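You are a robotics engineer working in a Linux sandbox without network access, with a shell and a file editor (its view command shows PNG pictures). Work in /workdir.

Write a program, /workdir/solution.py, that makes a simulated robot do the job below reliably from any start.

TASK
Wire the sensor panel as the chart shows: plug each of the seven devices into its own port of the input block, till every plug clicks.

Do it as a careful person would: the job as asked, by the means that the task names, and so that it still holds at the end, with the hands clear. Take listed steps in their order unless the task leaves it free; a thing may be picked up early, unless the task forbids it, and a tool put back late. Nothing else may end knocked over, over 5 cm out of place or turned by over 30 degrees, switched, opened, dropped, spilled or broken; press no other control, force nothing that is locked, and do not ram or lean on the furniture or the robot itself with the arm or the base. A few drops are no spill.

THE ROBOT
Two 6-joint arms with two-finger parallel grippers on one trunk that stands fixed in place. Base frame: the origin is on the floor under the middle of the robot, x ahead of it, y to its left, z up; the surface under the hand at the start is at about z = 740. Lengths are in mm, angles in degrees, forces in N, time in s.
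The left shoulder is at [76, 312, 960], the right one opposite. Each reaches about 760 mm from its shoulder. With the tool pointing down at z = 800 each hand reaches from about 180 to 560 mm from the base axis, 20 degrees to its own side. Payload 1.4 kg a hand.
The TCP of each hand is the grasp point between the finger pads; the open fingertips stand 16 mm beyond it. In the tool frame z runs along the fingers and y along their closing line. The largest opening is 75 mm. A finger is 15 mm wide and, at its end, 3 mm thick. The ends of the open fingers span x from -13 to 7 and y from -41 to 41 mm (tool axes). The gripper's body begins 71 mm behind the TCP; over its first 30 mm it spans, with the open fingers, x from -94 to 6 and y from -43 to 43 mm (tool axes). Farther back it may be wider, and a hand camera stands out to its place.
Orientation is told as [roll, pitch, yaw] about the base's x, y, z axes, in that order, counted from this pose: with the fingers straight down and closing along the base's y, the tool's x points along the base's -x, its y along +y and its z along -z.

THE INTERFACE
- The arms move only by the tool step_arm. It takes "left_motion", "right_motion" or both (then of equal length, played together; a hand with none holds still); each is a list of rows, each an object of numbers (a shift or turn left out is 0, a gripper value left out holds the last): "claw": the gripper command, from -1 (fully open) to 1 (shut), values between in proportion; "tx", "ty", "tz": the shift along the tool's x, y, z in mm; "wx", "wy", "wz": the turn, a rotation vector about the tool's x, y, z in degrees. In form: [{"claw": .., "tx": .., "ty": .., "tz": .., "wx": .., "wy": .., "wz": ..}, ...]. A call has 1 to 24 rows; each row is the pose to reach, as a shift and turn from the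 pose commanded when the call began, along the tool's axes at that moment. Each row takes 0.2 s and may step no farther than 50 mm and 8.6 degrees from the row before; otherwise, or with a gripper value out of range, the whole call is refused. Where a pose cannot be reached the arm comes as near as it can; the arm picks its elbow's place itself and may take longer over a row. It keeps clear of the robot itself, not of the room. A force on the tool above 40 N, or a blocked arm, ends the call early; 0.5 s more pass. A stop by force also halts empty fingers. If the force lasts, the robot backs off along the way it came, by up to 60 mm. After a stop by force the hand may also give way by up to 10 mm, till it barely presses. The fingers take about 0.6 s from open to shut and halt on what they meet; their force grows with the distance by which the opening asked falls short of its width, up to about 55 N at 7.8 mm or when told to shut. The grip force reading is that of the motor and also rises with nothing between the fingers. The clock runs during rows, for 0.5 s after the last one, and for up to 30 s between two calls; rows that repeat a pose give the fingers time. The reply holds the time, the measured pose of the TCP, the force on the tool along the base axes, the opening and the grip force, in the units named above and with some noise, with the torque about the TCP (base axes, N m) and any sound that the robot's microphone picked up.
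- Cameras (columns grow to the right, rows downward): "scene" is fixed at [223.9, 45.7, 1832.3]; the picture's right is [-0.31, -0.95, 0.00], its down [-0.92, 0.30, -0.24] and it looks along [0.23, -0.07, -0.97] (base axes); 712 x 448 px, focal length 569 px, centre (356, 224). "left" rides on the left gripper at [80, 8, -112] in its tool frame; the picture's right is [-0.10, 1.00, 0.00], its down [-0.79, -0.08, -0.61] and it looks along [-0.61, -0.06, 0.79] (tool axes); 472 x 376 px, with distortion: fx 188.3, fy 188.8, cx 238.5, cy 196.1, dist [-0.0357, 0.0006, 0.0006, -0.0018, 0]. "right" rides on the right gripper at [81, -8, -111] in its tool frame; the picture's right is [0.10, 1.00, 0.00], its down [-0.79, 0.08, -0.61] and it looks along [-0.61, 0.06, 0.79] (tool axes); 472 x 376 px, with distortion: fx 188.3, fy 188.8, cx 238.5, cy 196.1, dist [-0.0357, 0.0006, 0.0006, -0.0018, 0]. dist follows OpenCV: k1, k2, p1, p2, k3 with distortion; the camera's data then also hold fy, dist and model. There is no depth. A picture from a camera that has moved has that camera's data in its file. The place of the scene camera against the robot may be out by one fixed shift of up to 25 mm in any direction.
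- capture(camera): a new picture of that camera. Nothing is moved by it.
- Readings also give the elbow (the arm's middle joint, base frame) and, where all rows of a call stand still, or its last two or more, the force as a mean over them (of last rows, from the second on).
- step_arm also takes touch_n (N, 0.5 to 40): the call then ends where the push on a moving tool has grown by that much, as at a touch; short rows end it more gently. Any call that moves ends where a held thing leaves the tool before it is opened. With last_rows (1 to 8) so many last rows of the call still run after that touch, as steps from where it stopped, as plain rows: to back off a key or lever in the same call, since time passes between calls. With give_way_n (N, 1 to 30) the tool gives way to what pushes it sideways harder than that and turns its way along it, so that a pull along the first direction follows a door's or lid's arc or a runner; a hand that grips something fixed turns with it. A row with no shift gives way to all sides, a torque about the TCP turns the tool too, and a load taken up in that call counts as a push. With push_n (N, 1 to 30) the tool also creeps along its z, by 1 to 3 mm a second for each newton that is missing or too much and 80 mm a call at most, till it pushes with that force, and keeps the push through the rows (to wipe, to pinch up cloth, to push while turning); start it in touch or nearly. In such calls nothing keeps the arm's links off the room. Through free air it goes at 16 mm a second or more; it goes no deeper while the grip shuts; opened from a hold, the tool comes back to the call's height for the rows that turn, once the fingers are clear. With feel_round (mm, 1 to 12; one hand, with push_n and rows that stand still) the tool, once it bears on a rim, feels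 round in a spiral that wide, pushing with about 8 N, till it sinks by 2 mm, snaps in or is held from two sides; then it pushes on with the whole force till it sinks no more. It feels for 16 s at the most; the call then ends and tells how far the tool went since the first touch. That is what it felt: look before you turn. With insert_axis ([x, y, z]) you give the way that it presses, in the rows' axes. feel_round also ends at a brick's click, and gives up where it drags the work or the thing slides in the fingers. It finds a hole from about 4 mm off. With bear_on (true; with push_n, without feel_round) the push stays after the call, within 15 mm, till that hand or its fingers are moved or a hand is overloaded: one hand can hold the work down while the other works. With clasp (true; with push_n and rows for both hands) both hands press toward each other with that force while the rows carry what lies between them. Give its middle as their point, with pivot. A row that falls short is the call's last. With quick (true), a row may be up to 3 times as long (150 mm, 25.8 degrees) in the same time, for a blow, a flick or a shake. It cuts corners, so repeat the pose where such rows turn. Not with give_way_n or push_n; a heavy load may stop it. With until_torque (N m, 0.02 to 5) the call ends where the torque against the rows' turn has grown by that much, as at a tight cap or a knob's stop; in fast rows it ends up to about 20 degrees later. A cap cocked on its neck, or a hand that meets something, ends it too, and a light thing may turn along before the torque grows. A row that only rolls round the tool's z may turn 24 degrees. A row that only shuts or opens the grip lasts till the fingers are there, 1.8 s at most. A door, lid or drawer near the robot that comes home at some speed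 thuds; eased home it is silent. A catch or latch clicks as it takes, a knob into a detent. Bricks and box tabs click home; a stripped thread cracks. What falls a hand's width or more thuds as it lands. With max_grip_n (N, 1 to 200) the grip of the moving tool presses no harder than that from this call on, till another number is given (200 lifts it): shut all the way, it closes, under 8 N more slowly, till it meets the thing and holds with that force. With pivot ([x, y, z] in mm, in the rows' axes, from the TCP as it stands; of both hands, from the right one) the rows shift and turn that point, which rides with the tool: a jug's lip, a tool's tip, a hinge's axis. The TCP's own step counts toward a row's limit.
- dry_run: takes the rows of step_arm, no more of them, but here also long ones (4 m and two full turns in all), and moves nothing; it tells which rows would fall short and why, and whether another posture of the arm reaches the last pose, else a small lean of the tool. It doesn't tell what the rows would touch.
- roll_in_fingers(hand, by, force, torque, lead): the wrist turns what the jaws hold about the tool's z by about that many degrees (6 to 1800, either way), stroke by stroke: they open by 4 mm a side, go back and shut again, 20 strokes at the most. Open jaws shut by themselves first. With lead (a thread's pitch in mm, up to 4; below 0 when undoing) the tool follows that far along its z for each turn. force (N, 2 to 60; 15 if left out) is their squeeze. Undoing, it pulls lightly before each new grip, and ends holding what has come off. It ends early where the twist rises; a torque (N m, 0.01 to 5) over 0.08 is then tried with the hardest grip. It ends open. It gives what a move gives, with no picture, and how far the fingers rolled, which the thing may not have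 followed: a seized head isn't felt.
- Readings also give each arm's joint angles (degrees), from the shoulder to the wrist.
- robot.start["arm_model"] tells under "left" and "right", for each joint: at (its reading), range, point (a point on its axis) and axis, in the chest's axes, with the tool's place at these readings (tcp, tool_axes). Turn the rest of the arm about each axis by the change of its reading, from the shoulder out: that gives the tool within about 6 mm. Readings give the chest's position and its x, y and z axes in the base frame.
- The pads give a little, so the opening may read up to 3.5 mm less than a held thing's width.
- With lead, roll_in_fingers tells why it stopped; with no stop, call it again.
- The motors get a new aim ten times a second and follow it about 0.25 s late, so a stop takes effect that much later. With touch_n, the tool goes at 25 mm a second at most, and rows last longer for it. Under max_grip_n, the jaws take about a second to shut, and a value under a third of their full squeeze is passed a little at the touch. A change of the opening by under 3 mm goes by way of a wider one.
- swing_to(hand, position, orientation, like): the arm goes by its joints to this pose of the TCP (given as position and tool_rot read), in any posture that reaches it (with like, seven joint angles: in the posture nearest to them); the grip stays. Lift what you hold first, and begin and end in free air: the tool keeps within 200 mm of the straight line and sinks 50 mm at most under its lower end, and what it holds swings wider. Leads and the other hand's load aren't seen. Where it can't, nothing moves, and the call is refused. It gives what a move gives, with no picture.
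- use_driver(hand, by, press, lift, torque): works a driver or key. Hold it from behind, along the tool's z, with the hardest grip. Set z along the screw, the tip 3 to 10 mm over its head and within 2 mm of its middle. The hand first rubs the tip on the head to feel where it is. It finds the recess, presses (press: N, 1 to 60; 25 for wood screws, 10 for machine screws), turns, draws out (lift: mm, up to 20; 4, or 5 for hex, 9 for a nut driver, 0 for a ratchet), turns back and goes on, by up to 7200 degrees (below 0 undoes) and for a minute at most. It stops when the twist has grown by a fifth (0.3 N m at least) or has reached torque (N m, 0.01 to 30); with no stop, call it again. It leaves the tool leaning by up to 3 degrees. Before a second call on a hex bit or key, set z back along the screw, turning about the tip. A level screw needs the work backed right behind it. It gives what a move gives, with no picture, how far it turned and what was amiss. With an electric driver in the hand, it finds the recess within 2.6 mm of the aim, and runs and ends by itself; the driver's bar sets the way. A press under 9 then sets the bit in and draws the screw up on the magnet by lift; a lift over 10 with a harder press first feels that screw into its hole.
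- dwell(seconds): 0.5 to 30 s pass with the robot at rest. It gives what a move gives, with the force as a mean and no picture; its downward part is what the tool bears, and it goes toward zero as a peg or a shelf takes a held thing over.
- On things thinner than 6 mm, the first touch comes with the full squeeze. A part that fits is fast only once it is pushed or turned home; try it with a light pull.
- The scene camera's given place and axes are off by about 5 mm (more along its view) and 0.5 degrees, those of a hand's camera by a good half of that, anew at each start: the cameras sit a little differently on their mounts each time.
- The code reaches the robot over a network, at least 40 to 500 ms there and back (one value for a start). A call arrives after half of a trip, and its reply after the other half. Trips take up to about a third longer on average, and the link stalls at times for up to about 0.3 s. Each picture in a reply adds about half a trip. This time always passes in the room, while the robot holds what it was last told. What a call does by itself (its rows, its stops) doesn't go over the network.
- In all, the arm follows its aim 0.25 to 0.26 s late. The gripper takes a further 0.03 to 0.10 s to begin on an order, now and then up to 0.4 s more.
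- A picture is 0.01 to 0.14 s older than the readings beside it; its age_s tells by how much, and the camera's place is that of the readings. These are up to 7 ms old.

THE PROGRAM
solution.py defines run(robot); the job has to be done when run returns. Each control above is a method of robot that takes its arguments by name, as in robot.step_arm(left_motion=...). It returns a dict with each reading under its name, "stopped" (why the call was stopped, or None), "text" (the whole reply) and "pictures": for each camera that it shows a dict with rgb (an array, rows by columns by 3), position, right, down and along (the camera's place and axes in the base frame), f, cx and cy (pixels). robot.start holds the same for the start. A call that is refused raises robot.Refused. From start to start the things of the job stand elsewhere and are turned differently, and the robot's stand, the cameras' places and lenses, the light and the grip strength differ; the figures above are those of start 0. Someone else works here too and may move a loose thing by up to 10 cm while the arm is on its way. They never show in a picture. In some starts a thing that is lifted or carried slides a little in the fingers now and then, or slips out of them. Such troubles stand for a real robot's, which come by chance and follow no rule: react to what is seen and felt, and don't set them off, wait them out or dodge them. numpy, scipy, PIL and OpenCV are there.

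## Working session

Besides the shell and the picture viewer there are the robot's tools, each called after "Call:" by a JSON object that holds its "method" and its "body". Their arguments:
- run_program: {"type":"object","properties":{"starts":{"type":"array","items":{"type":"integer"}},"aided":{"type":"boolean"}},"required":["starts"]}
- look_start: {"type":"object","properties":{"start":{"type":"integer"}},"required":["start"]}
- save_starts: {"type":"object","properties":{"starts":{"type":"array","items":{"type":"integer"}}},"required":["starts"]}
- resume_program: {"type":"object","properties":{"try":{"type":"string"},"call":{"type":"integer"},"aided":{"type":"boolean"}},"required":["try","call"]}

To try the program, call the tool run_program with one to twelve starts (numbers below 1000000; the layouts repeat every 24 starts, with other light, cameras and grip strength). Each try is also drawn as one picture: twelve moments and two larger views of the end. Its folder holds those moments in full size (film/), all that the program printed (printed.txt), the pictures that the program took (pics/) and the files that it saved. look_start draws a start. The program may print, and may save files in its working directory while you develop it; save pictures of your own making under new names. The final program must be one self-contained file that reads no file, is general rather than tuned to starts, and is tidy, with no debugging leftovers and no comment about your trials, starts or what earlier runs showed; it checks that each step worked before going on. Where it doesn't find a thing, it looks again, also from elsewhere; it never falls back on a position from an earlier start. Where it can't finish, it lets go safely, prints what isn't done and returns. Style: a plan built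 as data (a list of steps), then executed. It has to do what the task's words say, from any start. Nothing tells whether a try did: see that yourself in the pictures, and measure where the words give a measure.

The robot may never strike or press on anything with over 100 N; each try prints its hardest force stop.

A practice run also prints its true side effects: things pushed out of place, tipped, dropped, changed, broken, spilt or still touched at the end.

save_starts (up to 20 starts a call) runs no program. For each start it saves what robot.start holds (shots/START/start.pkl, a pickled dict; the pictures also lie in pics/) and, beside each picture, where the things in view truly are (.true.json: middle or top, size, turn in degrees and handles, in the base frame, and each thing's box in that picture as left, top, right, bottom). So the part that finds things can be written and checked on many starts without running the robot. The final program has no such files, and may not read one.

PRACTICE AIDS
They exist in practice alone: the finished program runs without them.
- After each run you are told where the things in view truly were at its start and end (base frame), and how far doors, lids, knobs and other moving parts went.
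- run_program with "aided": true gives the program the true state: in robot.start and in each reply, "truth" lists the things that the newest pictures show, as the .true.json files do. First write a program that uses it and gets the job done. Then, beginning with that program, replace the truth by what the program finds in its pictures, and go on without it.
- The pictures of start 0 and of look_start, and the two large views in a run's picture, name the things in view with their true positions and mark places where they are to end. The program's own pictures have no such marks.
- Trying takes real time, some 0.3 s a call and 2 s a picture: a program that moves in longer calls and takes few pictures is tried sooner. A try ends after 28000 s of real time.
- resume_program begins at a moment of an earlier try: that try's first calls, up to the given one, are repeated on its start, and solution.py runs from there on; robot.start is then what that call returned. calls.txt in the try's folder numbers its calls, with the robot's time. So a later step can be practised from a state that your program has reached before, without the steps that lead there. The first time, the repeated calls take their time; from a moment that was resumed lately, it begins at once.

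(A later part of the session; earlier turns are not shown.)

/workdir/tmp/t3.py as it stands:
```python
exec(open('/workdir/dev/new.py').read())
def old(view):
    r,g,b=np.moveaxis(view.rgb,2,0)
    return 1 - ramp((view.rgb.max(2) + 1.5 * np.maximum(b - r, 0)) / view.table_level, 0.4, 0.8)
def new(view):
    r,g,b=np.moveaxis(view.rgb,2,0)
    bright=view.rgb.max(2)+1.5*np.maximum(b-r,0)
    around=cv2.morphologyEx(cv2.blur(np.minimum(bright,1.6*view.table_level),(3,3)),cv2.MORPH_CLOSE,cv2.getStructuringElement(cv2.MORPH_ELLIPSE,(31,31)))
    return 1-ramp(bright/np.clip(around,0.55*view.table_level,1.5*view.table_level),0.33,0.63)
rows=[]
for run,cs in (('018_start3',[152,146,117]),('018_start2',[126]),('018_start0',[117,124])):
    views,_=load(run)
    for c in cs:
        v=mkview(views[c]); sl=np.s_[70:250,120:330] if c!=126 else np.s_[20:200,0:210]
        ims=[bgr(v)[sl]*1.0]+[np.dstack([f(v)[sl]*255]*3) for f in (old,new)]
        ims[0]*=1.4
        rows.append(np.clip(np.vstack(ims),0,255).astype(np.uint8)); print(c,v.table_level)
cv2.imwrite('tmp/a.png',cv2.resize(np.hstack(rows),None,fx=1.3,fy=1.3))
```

```bash
cd /workdir && cat src/i_planning.py src/h_bench.py
```

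```text
# ---------------------------------------------------------------- choosing grips and ways

OPEN_GAP, NARROW_GAP, HOLD_GAP, RELEASE_GAP = 32.0, 24.0, 14.0, 28.0
GRIP_BACK = 34.0        # the pads go so far behind a plug's tip
SLOPES = [59, 63, 67, 72, 77, 83]       # of the fingers to the table; at less, the gripper's body meets it
PUSH_LEAN = 57.0        # a plug that leans more in the fingers is turned to this, lest the camera meet the panel
LIGHT_GRIP, TOUCH, RUB, PUSH, HARD_PUSH = 1.0, 3.5, 2.0, 20.0, 28.0      # forces
ABOVE_PLUG, ABOVE_SOCKET = 45.0, 22.0
TETHER, CARRY_HEIGHT = 210.0, 190.0     # for the tail of a plug whose lead is plugged in at the other end
HANG_RADIUS, HANG_HEIGHT = 250.0, 345.0      # of a lead's free end about the socket of its other end


@dataclass
class Grip:
    plug: Plug              # for a grip on the cable: a plug in line with the cable at that place
    back: float             # how far behind the plug's tip the pads are
    tool: np.ndarray
    gap: float = OPEN_GAP
    cost: float = 0.0
    way: object = None #DEV


def moved(plug, T):
    return Plug(plug.colour, placed(T, plug.tip), T[:3, :3] @ plug.axis, plug.score)


def laden_balls(held):
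    backs = np.arange(5, PLUG_LENGTH, 8)
    return np.vstack([hand_balls(HOLD_GAP), np.c_[held.at(backs), plug_radius(backs) - 3]])


def fingertip_height(T, gap):
    balls = hand_balls(round(gap))
    return placed(T, balls[balls[:, 2] > 12, :3])[:, 2].min()


def grip_on(plug, back, lean, roll, skew, gap):
    """`lean` lies between fingers and plug, with the camera on the nose's side; `roll` is about the plug, `skew` across it."""
    closing = rot(plug.axis, roll) @ unit(np.cross(plug.axis, UP))
    over = np.cross(closing, plug.axis)
    c, s = math.cos(math.radians(lean)), math.sin(math.radians(lean))
    R = rot(over, skew) @ np.stack([s * plug.axis + c * over, closing, c * plug.axis - s * over], 1)
    lowest = fingertip_height(pose(R, plug.at(back) - R @ PAD), gap)
    return Grip(plug, back, pose(R, plug.at(back) - min(lowest, 2.5) * over - R @ PAD), gap, (min(lowest, 0) / 1.5) ** 2)


def lean_of(held):
    """The angle between the fingers and the held plug; below zero if the camera is on the cable's side."""
    return math.degrees(math.atan2(held.axis[0], held.axis[2]))


def back_of(held):
    """How far behind the held plug's tip the pads are."""
    return (held.tip - PAD) @ held.axis


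def swivelled(held, lean):
    """The held plug, turned between the pads."""
    axis = rot([0, 1, 0], lean) @ UP
    return Plug(held.colour, held.at(back_of(held)) + back_of(held) * axis, axis)


def fits_socket(held):
    """Whether the pads are on the plug's body, and the fingers at an angle that leaves them room at a socket."""
    return BODY_FROM + 4 < back_of(held) < BODY_TO + 3 and 35 < lean_of(held) < 82


def low_grips(plug):
    """Grips that leave the hand clear of the panel when the plug points down."""
    for slope, roll, skew, gap in grid(SLOPES, [0, -8, 8], [0, -10, 10], [OPEN_GAP, NARROW_GAP]):
        lean = slope + rise_of(plug.axis)
        if 45 < lean < 80:
            grip = grip_on(plug, GRIP_BACK, lean, roll, skew, gap)
            grip.cost += (max(lean - PUSH_LEAN, 0) / 7) ** 2 + (roll / 7) ** 2 + (skew / 7) ** 2 + 2 * (gap < OPEN_GAP) + (rise_of(plug.axis) / 20) ** 2
            grip.way = np.array([lean, roll, skew, gap]).round() #DEV
            yield grip


def top_grips(plug, back=GRIP_BACK, gaps=(OPEN_GAP, NARROW_GAP, 20.0), turned=0, cost=12.0):
    """Grips from above. They need little room, but serve only to lay the plug elsewhere."""
    for slope, roll, skew, gap in grid([70, 85, 100, 120], [0, -15, 15, -35, 35], [0, -20, 20], gaps):
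        grip = grip_on(plug, back, slope + rise_of(plug.axis) * (-1 if turned else 1), roll, turned + skew, gap)
        grip.cost += cost + ((slope - 80) / 22) ** 2 + (roll / 12) ** 2 + (skew / 14) ** 2 + (OPEN_GAP - gap) / 5
        grip.way = np.array([slope, roll, turned + skew, gap, back]).round() #DEV
        yield grip


def turned_grips(plug):
    """Grips from above for a plug that points away from the robot."""
    return top_grips(plug, turned=180, cost=15.0)


def cable_grips(plug):
    for i, turned in itertools.product(range(2, min(len(plug.cable) - 2, 20), 3), (0, 180)):
        back, axis = PLUG_LENGTH + CABLE_STEP * i, unit(plug.cable[i - 2] - plug.cable[i + 2])
        if abs(axis[2]) < 0.85:
            yield from top_grips(Plug(plug.colour, plug.cable[i] + back * axis, axis), back, [NARROW_GAP], turned, 24 + i / 2)


def best_grip(arm, bench, grips, limit):
    """The cheapest of these grips that the arm reaches and that costs less than the limit, or None."""
    grips, best = [grip for grip in grips if grip.cost < limit], None
    for gap in {grip.gap for grip in grips}:
        some = [grip for grip in grips if grip.gap == gap]
        costs = np.max([bench.crowding([shifted(grip.tool, height * UP) for grip in some], hand_balls(opening), [5, 6, 4])
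                        for height, opening in ((0, gap), (0, HOLD_GAP + 4), (20, gap))], 0)
        beside = bench.bendable.query([placed(grip.tool, PAD + [[0, -10, 0], [0, 10, 0]]) for grip in some])[0].min(1)
        for grip, cost in zip(some, costs + 6 * ramp(-beside, -13, -7)):      # a cable beside the plug might be pinched with it
            tried = np.reshape([apart(T, grip.tool) for T in bench.failed_grips], (-1, 2))
            grip.cost += cost + (np.exp(-(tried[:, 0] / 14) ** 2) * (2 + 5 * np.exp(-(tried[:, 1] / 20) ** 2))).sum()
    for grip in sorted(grips, key=lambda grip: grip.cost)[:70]:
        if grip.cost > limit:
            break
        q = arm.joints_for(grip.tool, arm.rest)
        if q is not None:
            grip.cost += (max(60 - q[2], 0) / 12) ** 2
            if grip.cost < limit and arm.joints_for(shifted(grip.tool, ABOVE_PLUG * UP), q) is not None:
                best, limit = grip, grip.cost
    return best


def open_spots(arm):
    """Where a free lead's plug might be laid: middles, headings and costs."""
    x, y, pointing = grid(np.arange(-130, 100, 32), np.arange(230, 431, 33), [200, 230, 260]).T
    return np.c_[x, arm.sign * y, 0 * x], arm.sign * pointing, ((pointing - 240) / 60) ** 2 + ((y - 280) / 120) ** 2


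def tethered_spots(arm, socket):
    """The same for a lead whose cable arches from the socket to the table and curls on from there."""
    bearing = np.arange(39, 160, 6)
    pointing = arm.sign * (bearing + 42)
    return SOCKETS[socket] + 130 * heading(arm.sign * bearing) + 61 * heading(pointing), pointing, ((bearing - 87) / 35) ** 2


def relay_spots(arm):
    """The same for a lead that the other arm is to have: in front of the panel, on that arm's side."""
    x, y, pointing = grid([-175, -160, -145], np.arange(0, 181, 30), [230, 260]).T
    return np.c_[x, -arm.sign * y, 0 * x], arm.sign * pointing, ((y - 180) / 60) ** 2


def free_places(arm, bench, held, spots, ways):
    """(cost, plug) for those spots where the table is free, cheapest first. `ways` (slope, skew) are grips that need room."""
    middles, pointing, costs = spots
    middles, axes = middles * [1, 1, 0] + REST_HEIGHT * UP, heading(pointing)
    costs = costs + (np.maximum(middles[:, 0], 0) / 30) ** 2      # far off, the wrist can't bend to a plug that points back
    costs = costs + 8 * np.exp(-(cdist(middles, bench.tried_places) / 35) ** 2).sum(1)
    spine = middles[:, None] + np.array([-20, 0, 25, 50])[:, None] * axes[:, None]
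    for spare, weight in ((bench.lookup(bench.from_edge, spine) - 10, 12), (bench.movable.query(spine)[0] - 12, 12), (bench.bendable.query(spine)[0], 4)):
        costs = costs + weight * np.maximum(1 - spare.min(1) / 30, 0) ** 2
    plugs = [Plug(held.colour, middle + GRIP_BACK * axis, axis) for middle, axis in zip(middles, axes)]
    tools = [[grip_on(plug, GRIP_BACK, slope, 0, skew, OPEN_GAP).tool for plug in plugs] for slope, skew in ways]
    costs = costs + np.max([bench.crowding(poses, hand_balls(NARROW_GAP), [12, 16, 4]) for poses in tools], 0)
    places = []
    for index in np.argsort(costs):
        q = arm.joints_for(tools[0][index], arm.rest, margin=6.0)
        if q is not None and all(arm.joints_for(shifted(poses[index], 30 * UP), q, margin=6.0) is not None for poses in tools):
            places.append((costs[index] + (max(65 - q[2], 0) / 12) ** 2, plugs[index]))
        if len(places) == 25 or len(places) > 10 and costs[index] > min(places, key=lambda place: place[0])[0] + 6:
            break
    return sorted(places, key=lambda place: place[0])


def lay_down_pose(arm, bench, held, spots):
    """The tool's pose that puts the held plug where it can be taken again, or None."""
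    lean, back, now = lean_of(held), back_of(held), moved(held, arm.tool())
    slope, skew = float(np.clip(lean % 180, 75, 100)), 180 * (lean < 0)
    places = free_places(arm, bench, held, spots, [(slope, skew), (70, 0)])
    for cost, plug in sorted(places, key=lambda place: place[0] + np.linalg.norm(place[1].tip - now.tip) / 100):
        for height in (2, 10, 20, 35):
            T = shifted(grip_on(plug, back, slope, 0, skew, OPEN_GAP).tool, height * UP)
            if bench.room([T], hand_balls(OPEN_GAP))[0, 0] > 2 and arm.joints_for(T, arm.rest) is not None:
                note('place', plug.at(33).round(), round(bearing_of(plug.axis)), round(cost, 1)) #DEV
                bench.tried_places = np.vstack([bench.tried_places, plug.at(GRIP_BACK)])
                return T
    return None


def hang_pose(arm, bench, held, socket):
    """The tool's pose that lets the lead's free end dangle beyond the place where it is to lie, or None."""
    for cost, plug in free_places(arm, bench, held, tethered_spots(arm, socket), [(70, 0)]):
        for radius, give in itertools.product((HANG_RADIUS, HANG_RADIUS - 45), (0, -20, -40, -60)):
            over = SOCKETS[socket] + radius * unit((plug.at(GRIP_BACK) - SOCKETS[socket]) * [1, 1, 0])
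            R = upright(held, -10 * arm.sign, over, give)[:3, :3]
            tail = over * [1, 1, 0] + [-25 + 0.3 * give, 0, HANG_HEIGHT]
            T = pose(R, tail - R @ held.at(PLUG_LENGTH))
            q = arm.joints_for(T, arm.rest, margin=12.0)
            sunk = None if q is None else arm.joints_for(shifted(T, -75 * UP), q, margin=8.0)
            if sunk is not None and min(arm.room(q), arm.room(sunk)) > 18:
                note('hang for', plug.at(33).round(), round(cost, 1), 'radius', radius, 'give', give, q.round()) #DEV
                return T
    return None


def upright(held, yaw, tip, give=0.0):
    """The tool's pose that points the held plug down at `tip`; `give` lowers the camera's side by so many degrees."""
    R = tool_axes(yaw, 60)
    R = rot(R[:, 1], -give) @ Rotation.align_vectors([-UP], [R @ held.axis])[0].as_matrix() @ R
    return pose(R, tip - R @ held.tip)


def backed_off(T, yaw):
    return shifted(T, 15 * UP - 35 * heading(yaw))


def approaches(arm, bench, held, socket):
    """The ways (yaw, give) in which the hand can set the held plug into the socket and push it home, cheapest first."""
    mouth, seat, choices = SOCKETS[socket], standing(socket).tip, []
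    turned = held if lean_of(held) < PUSH_LEAN + 5 else swivelled(held, PUSH_LEAN)
    gives = np.array([0.0] if turned is held else [0.0, -3, -6, -9, -12])
    for yaw in np.arange(-110, 111, 5.0):
        costs = bench.crowding([upright(held, yaw, mouth - 5 * UP, give) for give in gives], hand_balls(HOLD_GAP), [11, 9, 14]) + (gives / 5) ** 2
        give = gives[costs.argmin()]
        hover, pushed = upright(held, yaw, mouth + ABOVE_SOCKET * UP, give), upright(turned, yaw, seat, give=3)
        q = arm.joints_for(pushed, arm.rest, margin=5.0)
        if q is not None and all(arm.joints_for(T, q) is not None for T in (hover, shifted(hover, -28 * UP))):
            leaving = [upright(turned, yaw, seat), backed_off(upright(turned, yaw, seat), yaw)]
            cost = costs.min() + bench.crowding([hover, pushed], hand_balls(HOLD_GAP), [9, 9, 14]).sum()
            cost += bench.crowding(leaving, hand_balls(RELEASE_GAP), [6, 6, 8]).max()
            cost += (max(18 - arm.room(q + arm.bend(q, turned.tip, -PUSH * UP)), 0) / 5) ** 2
            choices.append((cost + ((yaw + 20 * arm.sign) / 60) ** 2, yaw, give))
    note('yaws', [(int(y), int(g), round(c, 1)) for c, y, g in sorted(choices)[:6]]) #DEV
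    return [choice[1:] for choice in sorted(choices)]


def strain(tails, mate):
    """Prices the places of a plug's tail where its cable is taut, or so low and slack that it may wind round the mate."""
    span = np.linalg.norm(tails - standing(mate).at(PLUG_LENGTH), axis=1)
    return (np.maximum(span - TETHER, 0) / 10) ** 2 + (np.maximum(CARRY_HEIGHT - tails[:, 2], 0) / 60) ** 2


def route(arm, bench, goal, gap, held, mate):
    """Joint waypoints to the goal, or None: straight, or by way of a place over each end."""
    balls = laden_balls(held) if held else hand_balls(max(gap or 0, 2 * round(arm.gap / 2)))

    def leg(A, B):
        poses = glide(A, B, 22, 10)
        pull = strain(np.array([placed(T, held.at(PLUG_LENGTH)) for T in poses]), mate) if mate else 0
        return apart(A, B)[0] / 60 + (bench.crowding(poses, balls, [14, 12, 16]) + pull).sum()

    def ways_out(T):
        back = unit(np.cross(UP, T[:3, 1]))
        places = [shifted(T, height * UP + aside) for height in (0, 40, 85, 130, 175) if T[2, 3] + height < 290 or not height
                  for aside in (np.zeros(3), 60 * back, [-70, 0, 0], [-140, 0, 0])]
        return [(leg(T, place), place) for place in places if arm.joints_for(place, arm.rest) is not None] or [(0, T)]

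    def walk(stops):
        path = [arm.q]
        for A, B in zip(stops, stops[1:]):
            part = arm.straight(A, B, path[-1])
            if part is None:
                return None
            path += part
        return path[1:]

    if all(arm.joints_for(goal, q, margin=2.5) is None for q in (arm.rest, arm.q)):
        return None
    start = arm.tool()
    best_cost, best = leg(start, goal), walk([start, goal])
    if best and best_cost < apart(start, goal)[0] / 60 + 1.5:
        return best
    best_cost = best_cost if best else math.inf
    pairs = [(a + b, apart(A, B)[0] / 60, A, B) for (a, A), (b, B) in itertools.product(ways_out(start), ways_out(goal))]
    for ends, length, A, B in sorted(pairs, key=lambda pair: pair[0] + pair[1])[:150]:
        if ends + length > best_cost:
            break
        cost = ends + leg(A, B)
        path = walk([start, A, B, goal]) if cost < best_cost - 0.3 else None
        if path:
            best_cost, best = cost, path
    note('route cost', round(best_cost, 1), 'length', round(apart(start, goal)[0] / 60, 1)) #DEV
    return best


# ---------------------------------------------------------------- what stands in the way

SEATED_DEPTH = 11.0


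def colour_of(socket):
    return {**DEVICES, **PORTS}[socket][2]


def standing(socket):
    return Plug(colour_of(socket), SOCKETS[socket] - SEATED_DEPTH * UP, -UP)


def arch(a, b):
    """The likely course of a cable from plug a to plug b."""
    s = np.linspace(0, 1, 40)[:, None]
    ends = a.at(PLUG_LENGTH), b.at(PLUG_LENGTH)
    curves = [(1 - s) ** 3 * ends[0] + 3 * (1 - s) ** 2 * s * (ends[0] - pull * a.axis) + 3 * (1 - s) * s ** 2 * (ends[1] - pull * b.axis)
              + s ** 3 * ends[1] for pull in range(20, 200, 15)]
    return min(curves, key=lambda curve: abs(np.linalg.norm(np.diff(curve, axis=0), axis=1).sum() - CABLE_LENGTH))


class Bench:
    """The table as last seen: the panel, the plugs and cables, and tall things such as the chart."""

    CELL = 4.0
    XS, YS = np.arange(-320, 400, CELL), np.arange(-600, 601, CELL)
    CELLS = grid(XS, YS, [0]).reshape(len(XS), len(YS), 3)
    ON_PANEL = (np.abs(CELLS[..., :2]) < np.add(PLATE, 12)).all(2)

    def __init__(self):
        self.plugged, self.doubtful = [], set()     # sockets with a plug in them; those whose plug has to be set anew
        self.arches = {}        # the cable between each pair of joined sockets
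        self.loose = {1: [], -1: []}        # plugs lying on the left and on the right
        self.bystanders = []        # plugs as they lay before the present lead was lifted
        self.forget_tries()
        self.seen_bare = np.zeros(self.ON_PANEL.shape, bool)
        self.note_table([])
        self.arrange()

    def forget_tries(self):
        self.failed_grips, self.tried_places = [], np.zeros((0, 3))

    def is_fast(self, socket):
        return socket in self.plugged and socket not in self.doubtful

    def vacate(self, socket):
        self.plugged.remove(socket)
        self.doubtful.discard(socket)
        self.arches = {pair: curve for pair, curve in self.arches.items() if socket not in pair}
        self.arrange()

    def note_table(self, views):
        """Whatever is beyond the panel and has never shown the table's blue counts as a tall thing."""
        for view in views:
            uv = view.project(self.CELLS)
            self.seen_bare |= (sample(view.channel['yellow'], uv) < view.table_tone / 2) & view.shows(uv)
        bare = cv2.morphologyEx(self.seen_bare.astype(np.uint8), cv2.MORPH_OPEN, np.ones((2, 2)), borderValue=0)
        self.top = cv2.morphologyEx(bare | self.ON_PANEL, cv2.MORPH_CLOSE, np.ones((9, 9))) > 0
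        tall = (~self.top & (self.CELLS[..., 0] > PLATE[0] + 45)).astype(np.uint8)
        self.from_tall = self.CELL * (cv2.distanceTransform(1 - tall, cv2.DIST_L2, 5) - cv2.distanceTransform(tall, cv2.DIST_L2, 5))
        self.from_edge = self.CELL * cv2.distanceTransform((self.top & ~self.ON_PANEL).astype(np.uint8), cv2.DIST_L2, 5)

    def lookup(self, plan, points):
        return sample(plan, (points[..., 1::-1] - [self.YS[0], self.XS[0]]) / self.CELL)

    def arrange(self, but=None, vacant=None):
        """Gathers the obstacles, leaving out a loose plug or the one in a socket, with its cable."""
        def tree(parts):
            return cKDTree(np.vstack([[0, 0, -500], *parts]))
        backs, loose = np.arange(6, 50, 5.0), [plug for plug in self.loose[1] + self.loose[-1] if plug is not but]
        cables = np.vstack([[0, 0, -500], *[plug.cable for plug in loose], *[self.arches[pair] for pair in self.arches if vacant not in pair]])
        if but is not None:
            cables = cables[cdist(cables, but.cable[:22]).min(1) > 7]
        self.fixed = tree([standing(socket).at(backs) for socket in self.plugged if socket != vacant]
                          + [centre - 7 * UP for centre in [*SOCKETS.values(), CAP]])
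        self.movable, self.bendable = tree([plug.at(backs) for plug in loose]), tree([cables])

    def lift(self, plug):
        """Forgets a plug that the hand has taken, with the rest of its lead."""
        for side, plugs in self.loose.items():
            self.loose[side] = [other for other in plugs if other is not plug and np.linalg.norm(other.at(PLUG_LENGTH) - plug.cable[-1]) > 8]
        self.arrange()

    def room(self, poses, balls):
        """For each pose of these balls: their distance from fixed things, from loose plugs and from cables (up to 20 mm)."""
        poses, nearest = np.array(poses), np.full((3, len(poses)), 20.0)
        for radius in np.unique(balls[:, 3]):
            some = balls[balls[:, 3] == radius, :3]
            points = (some @ poses[:, :3, :3].transpose(0, 2, 1) + poses[:, None, :3, 3]).reshape(-1, 3)
            fingertip = np.tile((some[:, 2] > 0) & (radius == 0), len(poses))      # these may graze
            fixed, movable, bendable = (tree.query(points, distance_upper_bound=radius + 29)[0] for tree in (self.fixed, self.movable, self.bendable))
            from_tall = self.lookup(self.from_tall, points)
            fixed = np.min([np.minimum(points[:, 2], PANEL.distance(points)) + 6 * fingertip, fixed - 8.5 + 3 * fingertip,
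                            np.maximum(from_tall, (points[:, 2] - 70 + 2 * from_tall) / 2.2) - 6, TABLE_HALF_WIDTH - np.abs(points[:, 1])], 0)
            distances = np.array([fixed, movable - 8, bendable - CABLE_RADIUS]) - radius
            nearest = np.minimum(nearest, distances.reshape(3, len(poses), -1).min(2))
        return nearest.T

    def crowding(self, poses, balls, margins):
        """For each pose a cost that grows as the balls come nearer than the margins; about 10 at a touch."""
        short = np.maximum(1 - self.room(poses, balls) / margins, 0)
        return (np.minimum(short, [99, 2, 1.5]) ** 2) @ [16.0, 5.0, 1.5]
```

```bash
cd /workdir && cat dev/devtools.py dev/sum.py dev/t3.py build.py; cat dev/x8.py; ls
```

```text
import pickle as _pickle, time as _time, traceback as _traceback
np.set_printoptions(precision=1, suppress=True, linewidth=250, legacy='1.25')
_DEV = {'calls': 0, 't': 0, 'trace': None}


def note(*a):
    if _DEV['trace'] is None:
        _DEV['trace'] = open('trace.txt', 'w')
    text = ' '.join(np.array2string(x, precision=2 if np.abs(x).max() <= 1 else 1) if isinstance(x, np.ndarray) else str(x) for x in a).replace('array', '')
    print(f"#{_DEV['calls']} t{_DEV['t']:.0f} c{_time.process_time():.0f}", text, file=_DEV['trace'], flush=True)


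def _dump(item):
    with open('views.pkl', 'ab') as f:
        _pickle.dump(item, f)


def keep(arm, view):
    view.call = _DEV['calls']
    _dump(('view', dict(call=view.call, side=arm.side, rgb=view.rgb.astype(np.uint8), T=view.T, focus=view.focus, centre=view.centre, dist=view.distortion,
                        state={k: v for k, v in vars(arm).items() if k not in ('robot', 'chain', 'sightings')}, gap=arm.gap, mount=arm.mount, locked=view.locked, level=view.table_level, base=arm.base, told=view.told, q=arm.q)))


def keep_scene(job, arm):
    b = job.bench
    _dump(('scene', dict(call=_DEV['calls'], side=arm.side, views=[v.call for v in job.views], plugs=[(p.colour, p.tip, p.axis, p.score) for p in b.loose[arm.sign]],
                         cables=[p.cable for p in b.loose[arm.sign]], plugged=list(b.plugged), arches=dict(b.arches), top=b.top, bare=b.seen_bare,
                         arm={k: v for k, v in vars(arm).items() if k not in ('robot', 'chain')}, chain=vars(arm.chain))))


CALL_LIMIT = 1000


class _Enough(Exception):
    pass


class _Spy:
    def __init__(self, robot):
        self._robot, self.start, self.Refused = robot, robot.start, robot.Refused

    def __getattr__(self, name):
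        def call(**kw):
            if _DEV['calls'] > CALL_LIMIT:
                raise _Enough()
            r = getattr(self._robot, name)(**kw)
            _DEV['calls'] += 1
            _DEV['last'] = r
            _DEV['t'] = r.get('t', _DEV['t'])
            if name == 'capture' and 'heard' in r['text']:
                note('  call capture', [l for l in r['text'].split('\n') if 'heard' in l])
            if name != 'capture':
                side = 'left' if 'left_motion' in kw or kw.get('hand') == 'left' else 'right'
                extra = [l for l in r['text'].split('\n') if not l.startswith(('left_', 'right_', 'chest', 't:', 'left joints', 'right joints', 'stops so far'))]
                options = {k: v for k, v in kw.items() if 'motion' not in k and k not in ('insert_axis', 'like', 'position', 'orientation')}
                if extra or options:
                    note('  call', name, side, 'F', r[side + '_ft_force'], 'gap', r[side + '_finger_gap'], options or '', [e[:150] for e in extra])
            return r
        return call


_run = run


def run(robot):
    try:
        _run(_Spy(robot))
    except _Enough:
        note('CALL LIMIT')
        print('call limit')
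    except Exception:
        note(_traceback.format_exc())
        raise


def restore(robot, run, call):
    """Job state as it was at about this call of an earlier run."""
    import glob
    f, scenes, views = open(glob.glob(f'/workdir/runs/{run}/views.pkl')[0], 'rb'), [], []
    while True:
        try:
            kind, d = _pickle.load(f)
        except Exception:
            break
        if d['call'] <= call and kind != 'move':
            (scenes if kind == 'scene' else views).append(d)
    job = Job.__new__(Job)
    job.arms, job.bench, job.views, job.held = {}, Bench(), [], None
    for sc in scenes:
        arm = Arm.__new__(Arm)
        vars(arm).update(sc['arm'])
        arm.chain = Chain.__new__(Chain)
        vars(arm.chain).update(sc['chain'])
        for v in views:
            if v['side'] == arm.side and 'state' in v:
                vars(arm).update(v['state'])
        arm.robot, arm.aim, arm.aim_is_sure, arm.heard = robot, None, False, set()
        arm.take(robot.start)
        job.arms[arm.side] = arm
        b = job.bench
        b.plugged, b.arches, b.seen_bare = list(sc['plugged']), dict(sc['arches']), sc['bare']
        b.loose[arm.sign] = [Plug(*p, c) for p, c in zip(sc['plugs'], sc['cables'])]
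    job.bench.note_table([])
    job.bench.arrange()
    _DEV['calls'] = call
    return job


def true_plug(arm, near):
    """The true plug nearest to this point of the panel frame."""
    near = placed(inv(arm.base), near)
    plugs = [t for t in _DEV['last'].get('truth', []) if t['name'].endswith('plug')]
    if not plugs:
        return None
    t = min(plugs, key=lambda t: np.linalg.norm(near - t['centre']))
    return t['centre'], 'tilt', t['tilt'], 'yaw', t['yaw'], t['foot_top_z']


cv2.setNumThreads(1)


def truth(name, arm, held, picture=False):
    if 'truth' not in arm.robot.start:
        return
    if picture:
        keep_quiet = arm.robot.capture(camera=arm.side)
    mine = moved(held, arm.tool())
    near = placed(inv(arm.base), mine.at(26.5))
    plugs = [t for t in _DEV['last'].get('truth', []) if t['name'].endswith('plug')]
    if plugs:
        t = min(plugs, key=lambda t: np.linalg.norm(near - t['centre']))
        note('TRUTH', repr((name, arm.side, mine.at(26.5).round(1).tolist(), mine.axis.round(3).tolist(), arm.tool()[:3, 1].round(3).tolist(), t['centre'], t['tilt'], t['yaw'], t['foot_top_z'])))


def watch(name, job, arm):
    if 'truth' not in arm.robot.start or job.bench.plugged and job.bench.plugged[-1] in DEVICES:
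        return
    r = arm.robot.capture(camera='scene')
    now = [(*placed(arm.base, t['centre']).round().astype(int).tolist(), int(t['yaw']), int(t['tilt'])) for t in r['truth'] if t['name'].endswith('plug')]
    old = _DEV.get('plugs', [])
    note('WATCH', name, [p for p in now if not old or min(np.linalg.norm(np.subtract(p[:3], o[:3])) for o in old) > 6])
    _DEV['plugs'] = now
# sum.py RUNPREFIX [bad] : one line per attempt
import sys,re,glob
def nums(s): return [float(x) for x in re.findall(r'-?\d+\.?\d*(?:e-?\d+)?',s)]
bad='bad' in sys.argv
for d in sorted(glob.glob(f'/workdir/runs/{sys.argv[1]}*')):
    print('==',d.split('/')[-1],open(d+'/printed.txt').read().strip().replace('\n','; ')[-200:]); line=''; step=''; last=None; hs=0; first=True; tally=[0,0]
    def flush(end):
        global line,last
        out=f'{step} {line}{end}'; plain=end=='OK' and line.count('(')==1 and 'p' not in line and 'STOP' not in line
        tally[end!='OK']+=1
        if (line or out!=last) and not (bad and plain): print(out.replace('-0 ','0 ').replace('-0,','0,').replace('-0)','0)').replace('/-0/','/0/').replace('the grip is not fit for a socket','unfit'))
        last=out; line=''
    for l in open(d+'/trace.txt'):
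        m=re.match(r'#(\d+) t\d+ c\d+ +(.*)',l)
        if not m: continue
        c,t=m.groups()
        if t.startswith('=== STEP'):
            if line: flush('OK')
            step=re.findall(r"'([^']*)'",t); step=step[0] if step else ''
        elif t.startswith('SETBACK'): flush(f'!!#{c} '+t[8+len(step)+1:])
        elif t.startswith('chosen'): line+=f'#{c} g'+re.sub(r'[\s.]+',' ',t[6:]).replace('[ ','[').replace(' ]',']').strip()+' '; first=True
        elif t.startswith('at grip'): line+=f'z{nums(t)[-1]:.0f}'
        elif t.startswith('held back'): n=nums(t); line+=f'b{n[0]:.0f}d{n[1]:.0f}s{n[2]:.0f} '; hs=0
        elif t.startswith('hold gap'):
            n=nums(t); hs+=1
            if hs<2 or abs(n[1])>3: line+=f'h{n[0]:.0f}/{n[1]:.0f} '
        elif t.startswith('before'):
            y=nums(t[t.index('yaw'):]); line+=(f'y{y[0]:.0f}#{c}' if first else ''); first=False
        elif t.startswith('lowered'): n=nums(t); line+=f'({n[0]:.0f},{n[1]:.0f},{n[2]-n[3]:.0f})'
        elif t.startswith('stood'): line+=f'u{nums(t)[0]:.0f}'
        elif t.startswith('pressed'): line+='C' if t.endswith('True') else 'p'
        elif t.startswith('pulled'): line+='^'
        elif 'leant' in t or 'stopped in' in t: line+=f'<STOP#{c}>'
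        elif 'Traceback' in t: line+=' CRASH'
    if line: flush('OK')
    print('   ok/setbacks',tally,'calls',c)
# t3.py RUN from to : trace with the truth lines put as errors
exec(open('/workdir/dev/tru.py').read().split("if __name__")[0])
run,a,b=sys.argv[1],int(sys.argv[2]),int(sys.argv[3]); ex=sys.argv[4] if len(sys.argv)>4 else 'look |follow|route cost|yaws|WATCH|survey|ties|choices|refit|settle|hang for|call step'
R=iter(rows(run)); line=''
for l in open(f'/workdir/runs/{run}/trace.txt'):
    m=re.match(r'#(\d+) t\d+ c\d+ +(.*)',l)
    if not m: continue
    c,t=int(m.group(1)),m.group(2)
    if t.startswith('TRUTH'):
        r=next(R); t=f"<{r['name']} e {r['e'][0]:.1f},{r['e'][1]:.1f},{r['e'][2]:.1f} t{r['tilt']:.0f} m{r['mytilt']:.0f}>" if np.abs(r['e']).max()<30 else '<>'
        if a<=c<=b: line+=' '+t
        continue
    if a<=c<=b and not re.search(ex,t):
        if line: print(line)
        line=f'#{c} '+re.sub(r'  +',' ',t).replace('[ ','[')[:260]
print(line)
import glob,sys,re
src=''.join(open(f).read() for f in sorted(glob.glob('/workdir/src/*.py')))
if 'final' in sys.argv:
    src=''.join(l for l in src.splitlines(True) if not l.rstrip().endswith('#DEV'))
else:
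    src+=open('/workdir/dev/devtools.py').read()
    for a in sys.argv[1:]:
        src+='\n'+(open(a).read() if a.endswith('.py') else a)+'\n'
compile(src,'solution.py','exec')
open('/workdir/solution.py','w').write(src)
print(len(src.splitlines()),'lines')
def _test(job):
    side = 'left' if round(job.arms['left'].robot.start['left_position'][0] * 10) % 2 else 'right'
    other = 'left' if side == 'right' else 'right'
    arm, pair = job.arms[side], ('BIN A', '3') if side == 'left' else ('NEST', '6')
    for _ in range(3):
        try:
            job.plug_in(arm, pair, SURVEY)
            break
        except Setback:
            pass
    job.bench.doubtful.add(pair[0])
    print(side, 'R1', job.connect(*pair))
    job.bench.doubtful.add(pair[1])
    print('reseat port', job.connect(*pair))
    print('relay', job.relay(other))
    job.make_way_for(arm)
    global free_leads
    old = free_leads
    free_leads = lambda plugs, links, sockets: [p for p in plugs if p.tip[0] < -110 and abs(p.tip[1]) < 200]
    for _ in range(3):
        try:
            job.plug_in(arm, ('BIN B', '1') if side == 'left' else ('VACUUM', '2'), SURVEY + WIDE_VIEWS * (_ > 0))
            print('took it')
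            break
        except Setback as s:
            print(s)
    return True
PLAN = CLEAR + FIND + [(_test,)] + CLEAR
CALL_LIMIT = 400
build.py
dev
pics
runs
shots
solution.py
src
start0
tmp
```

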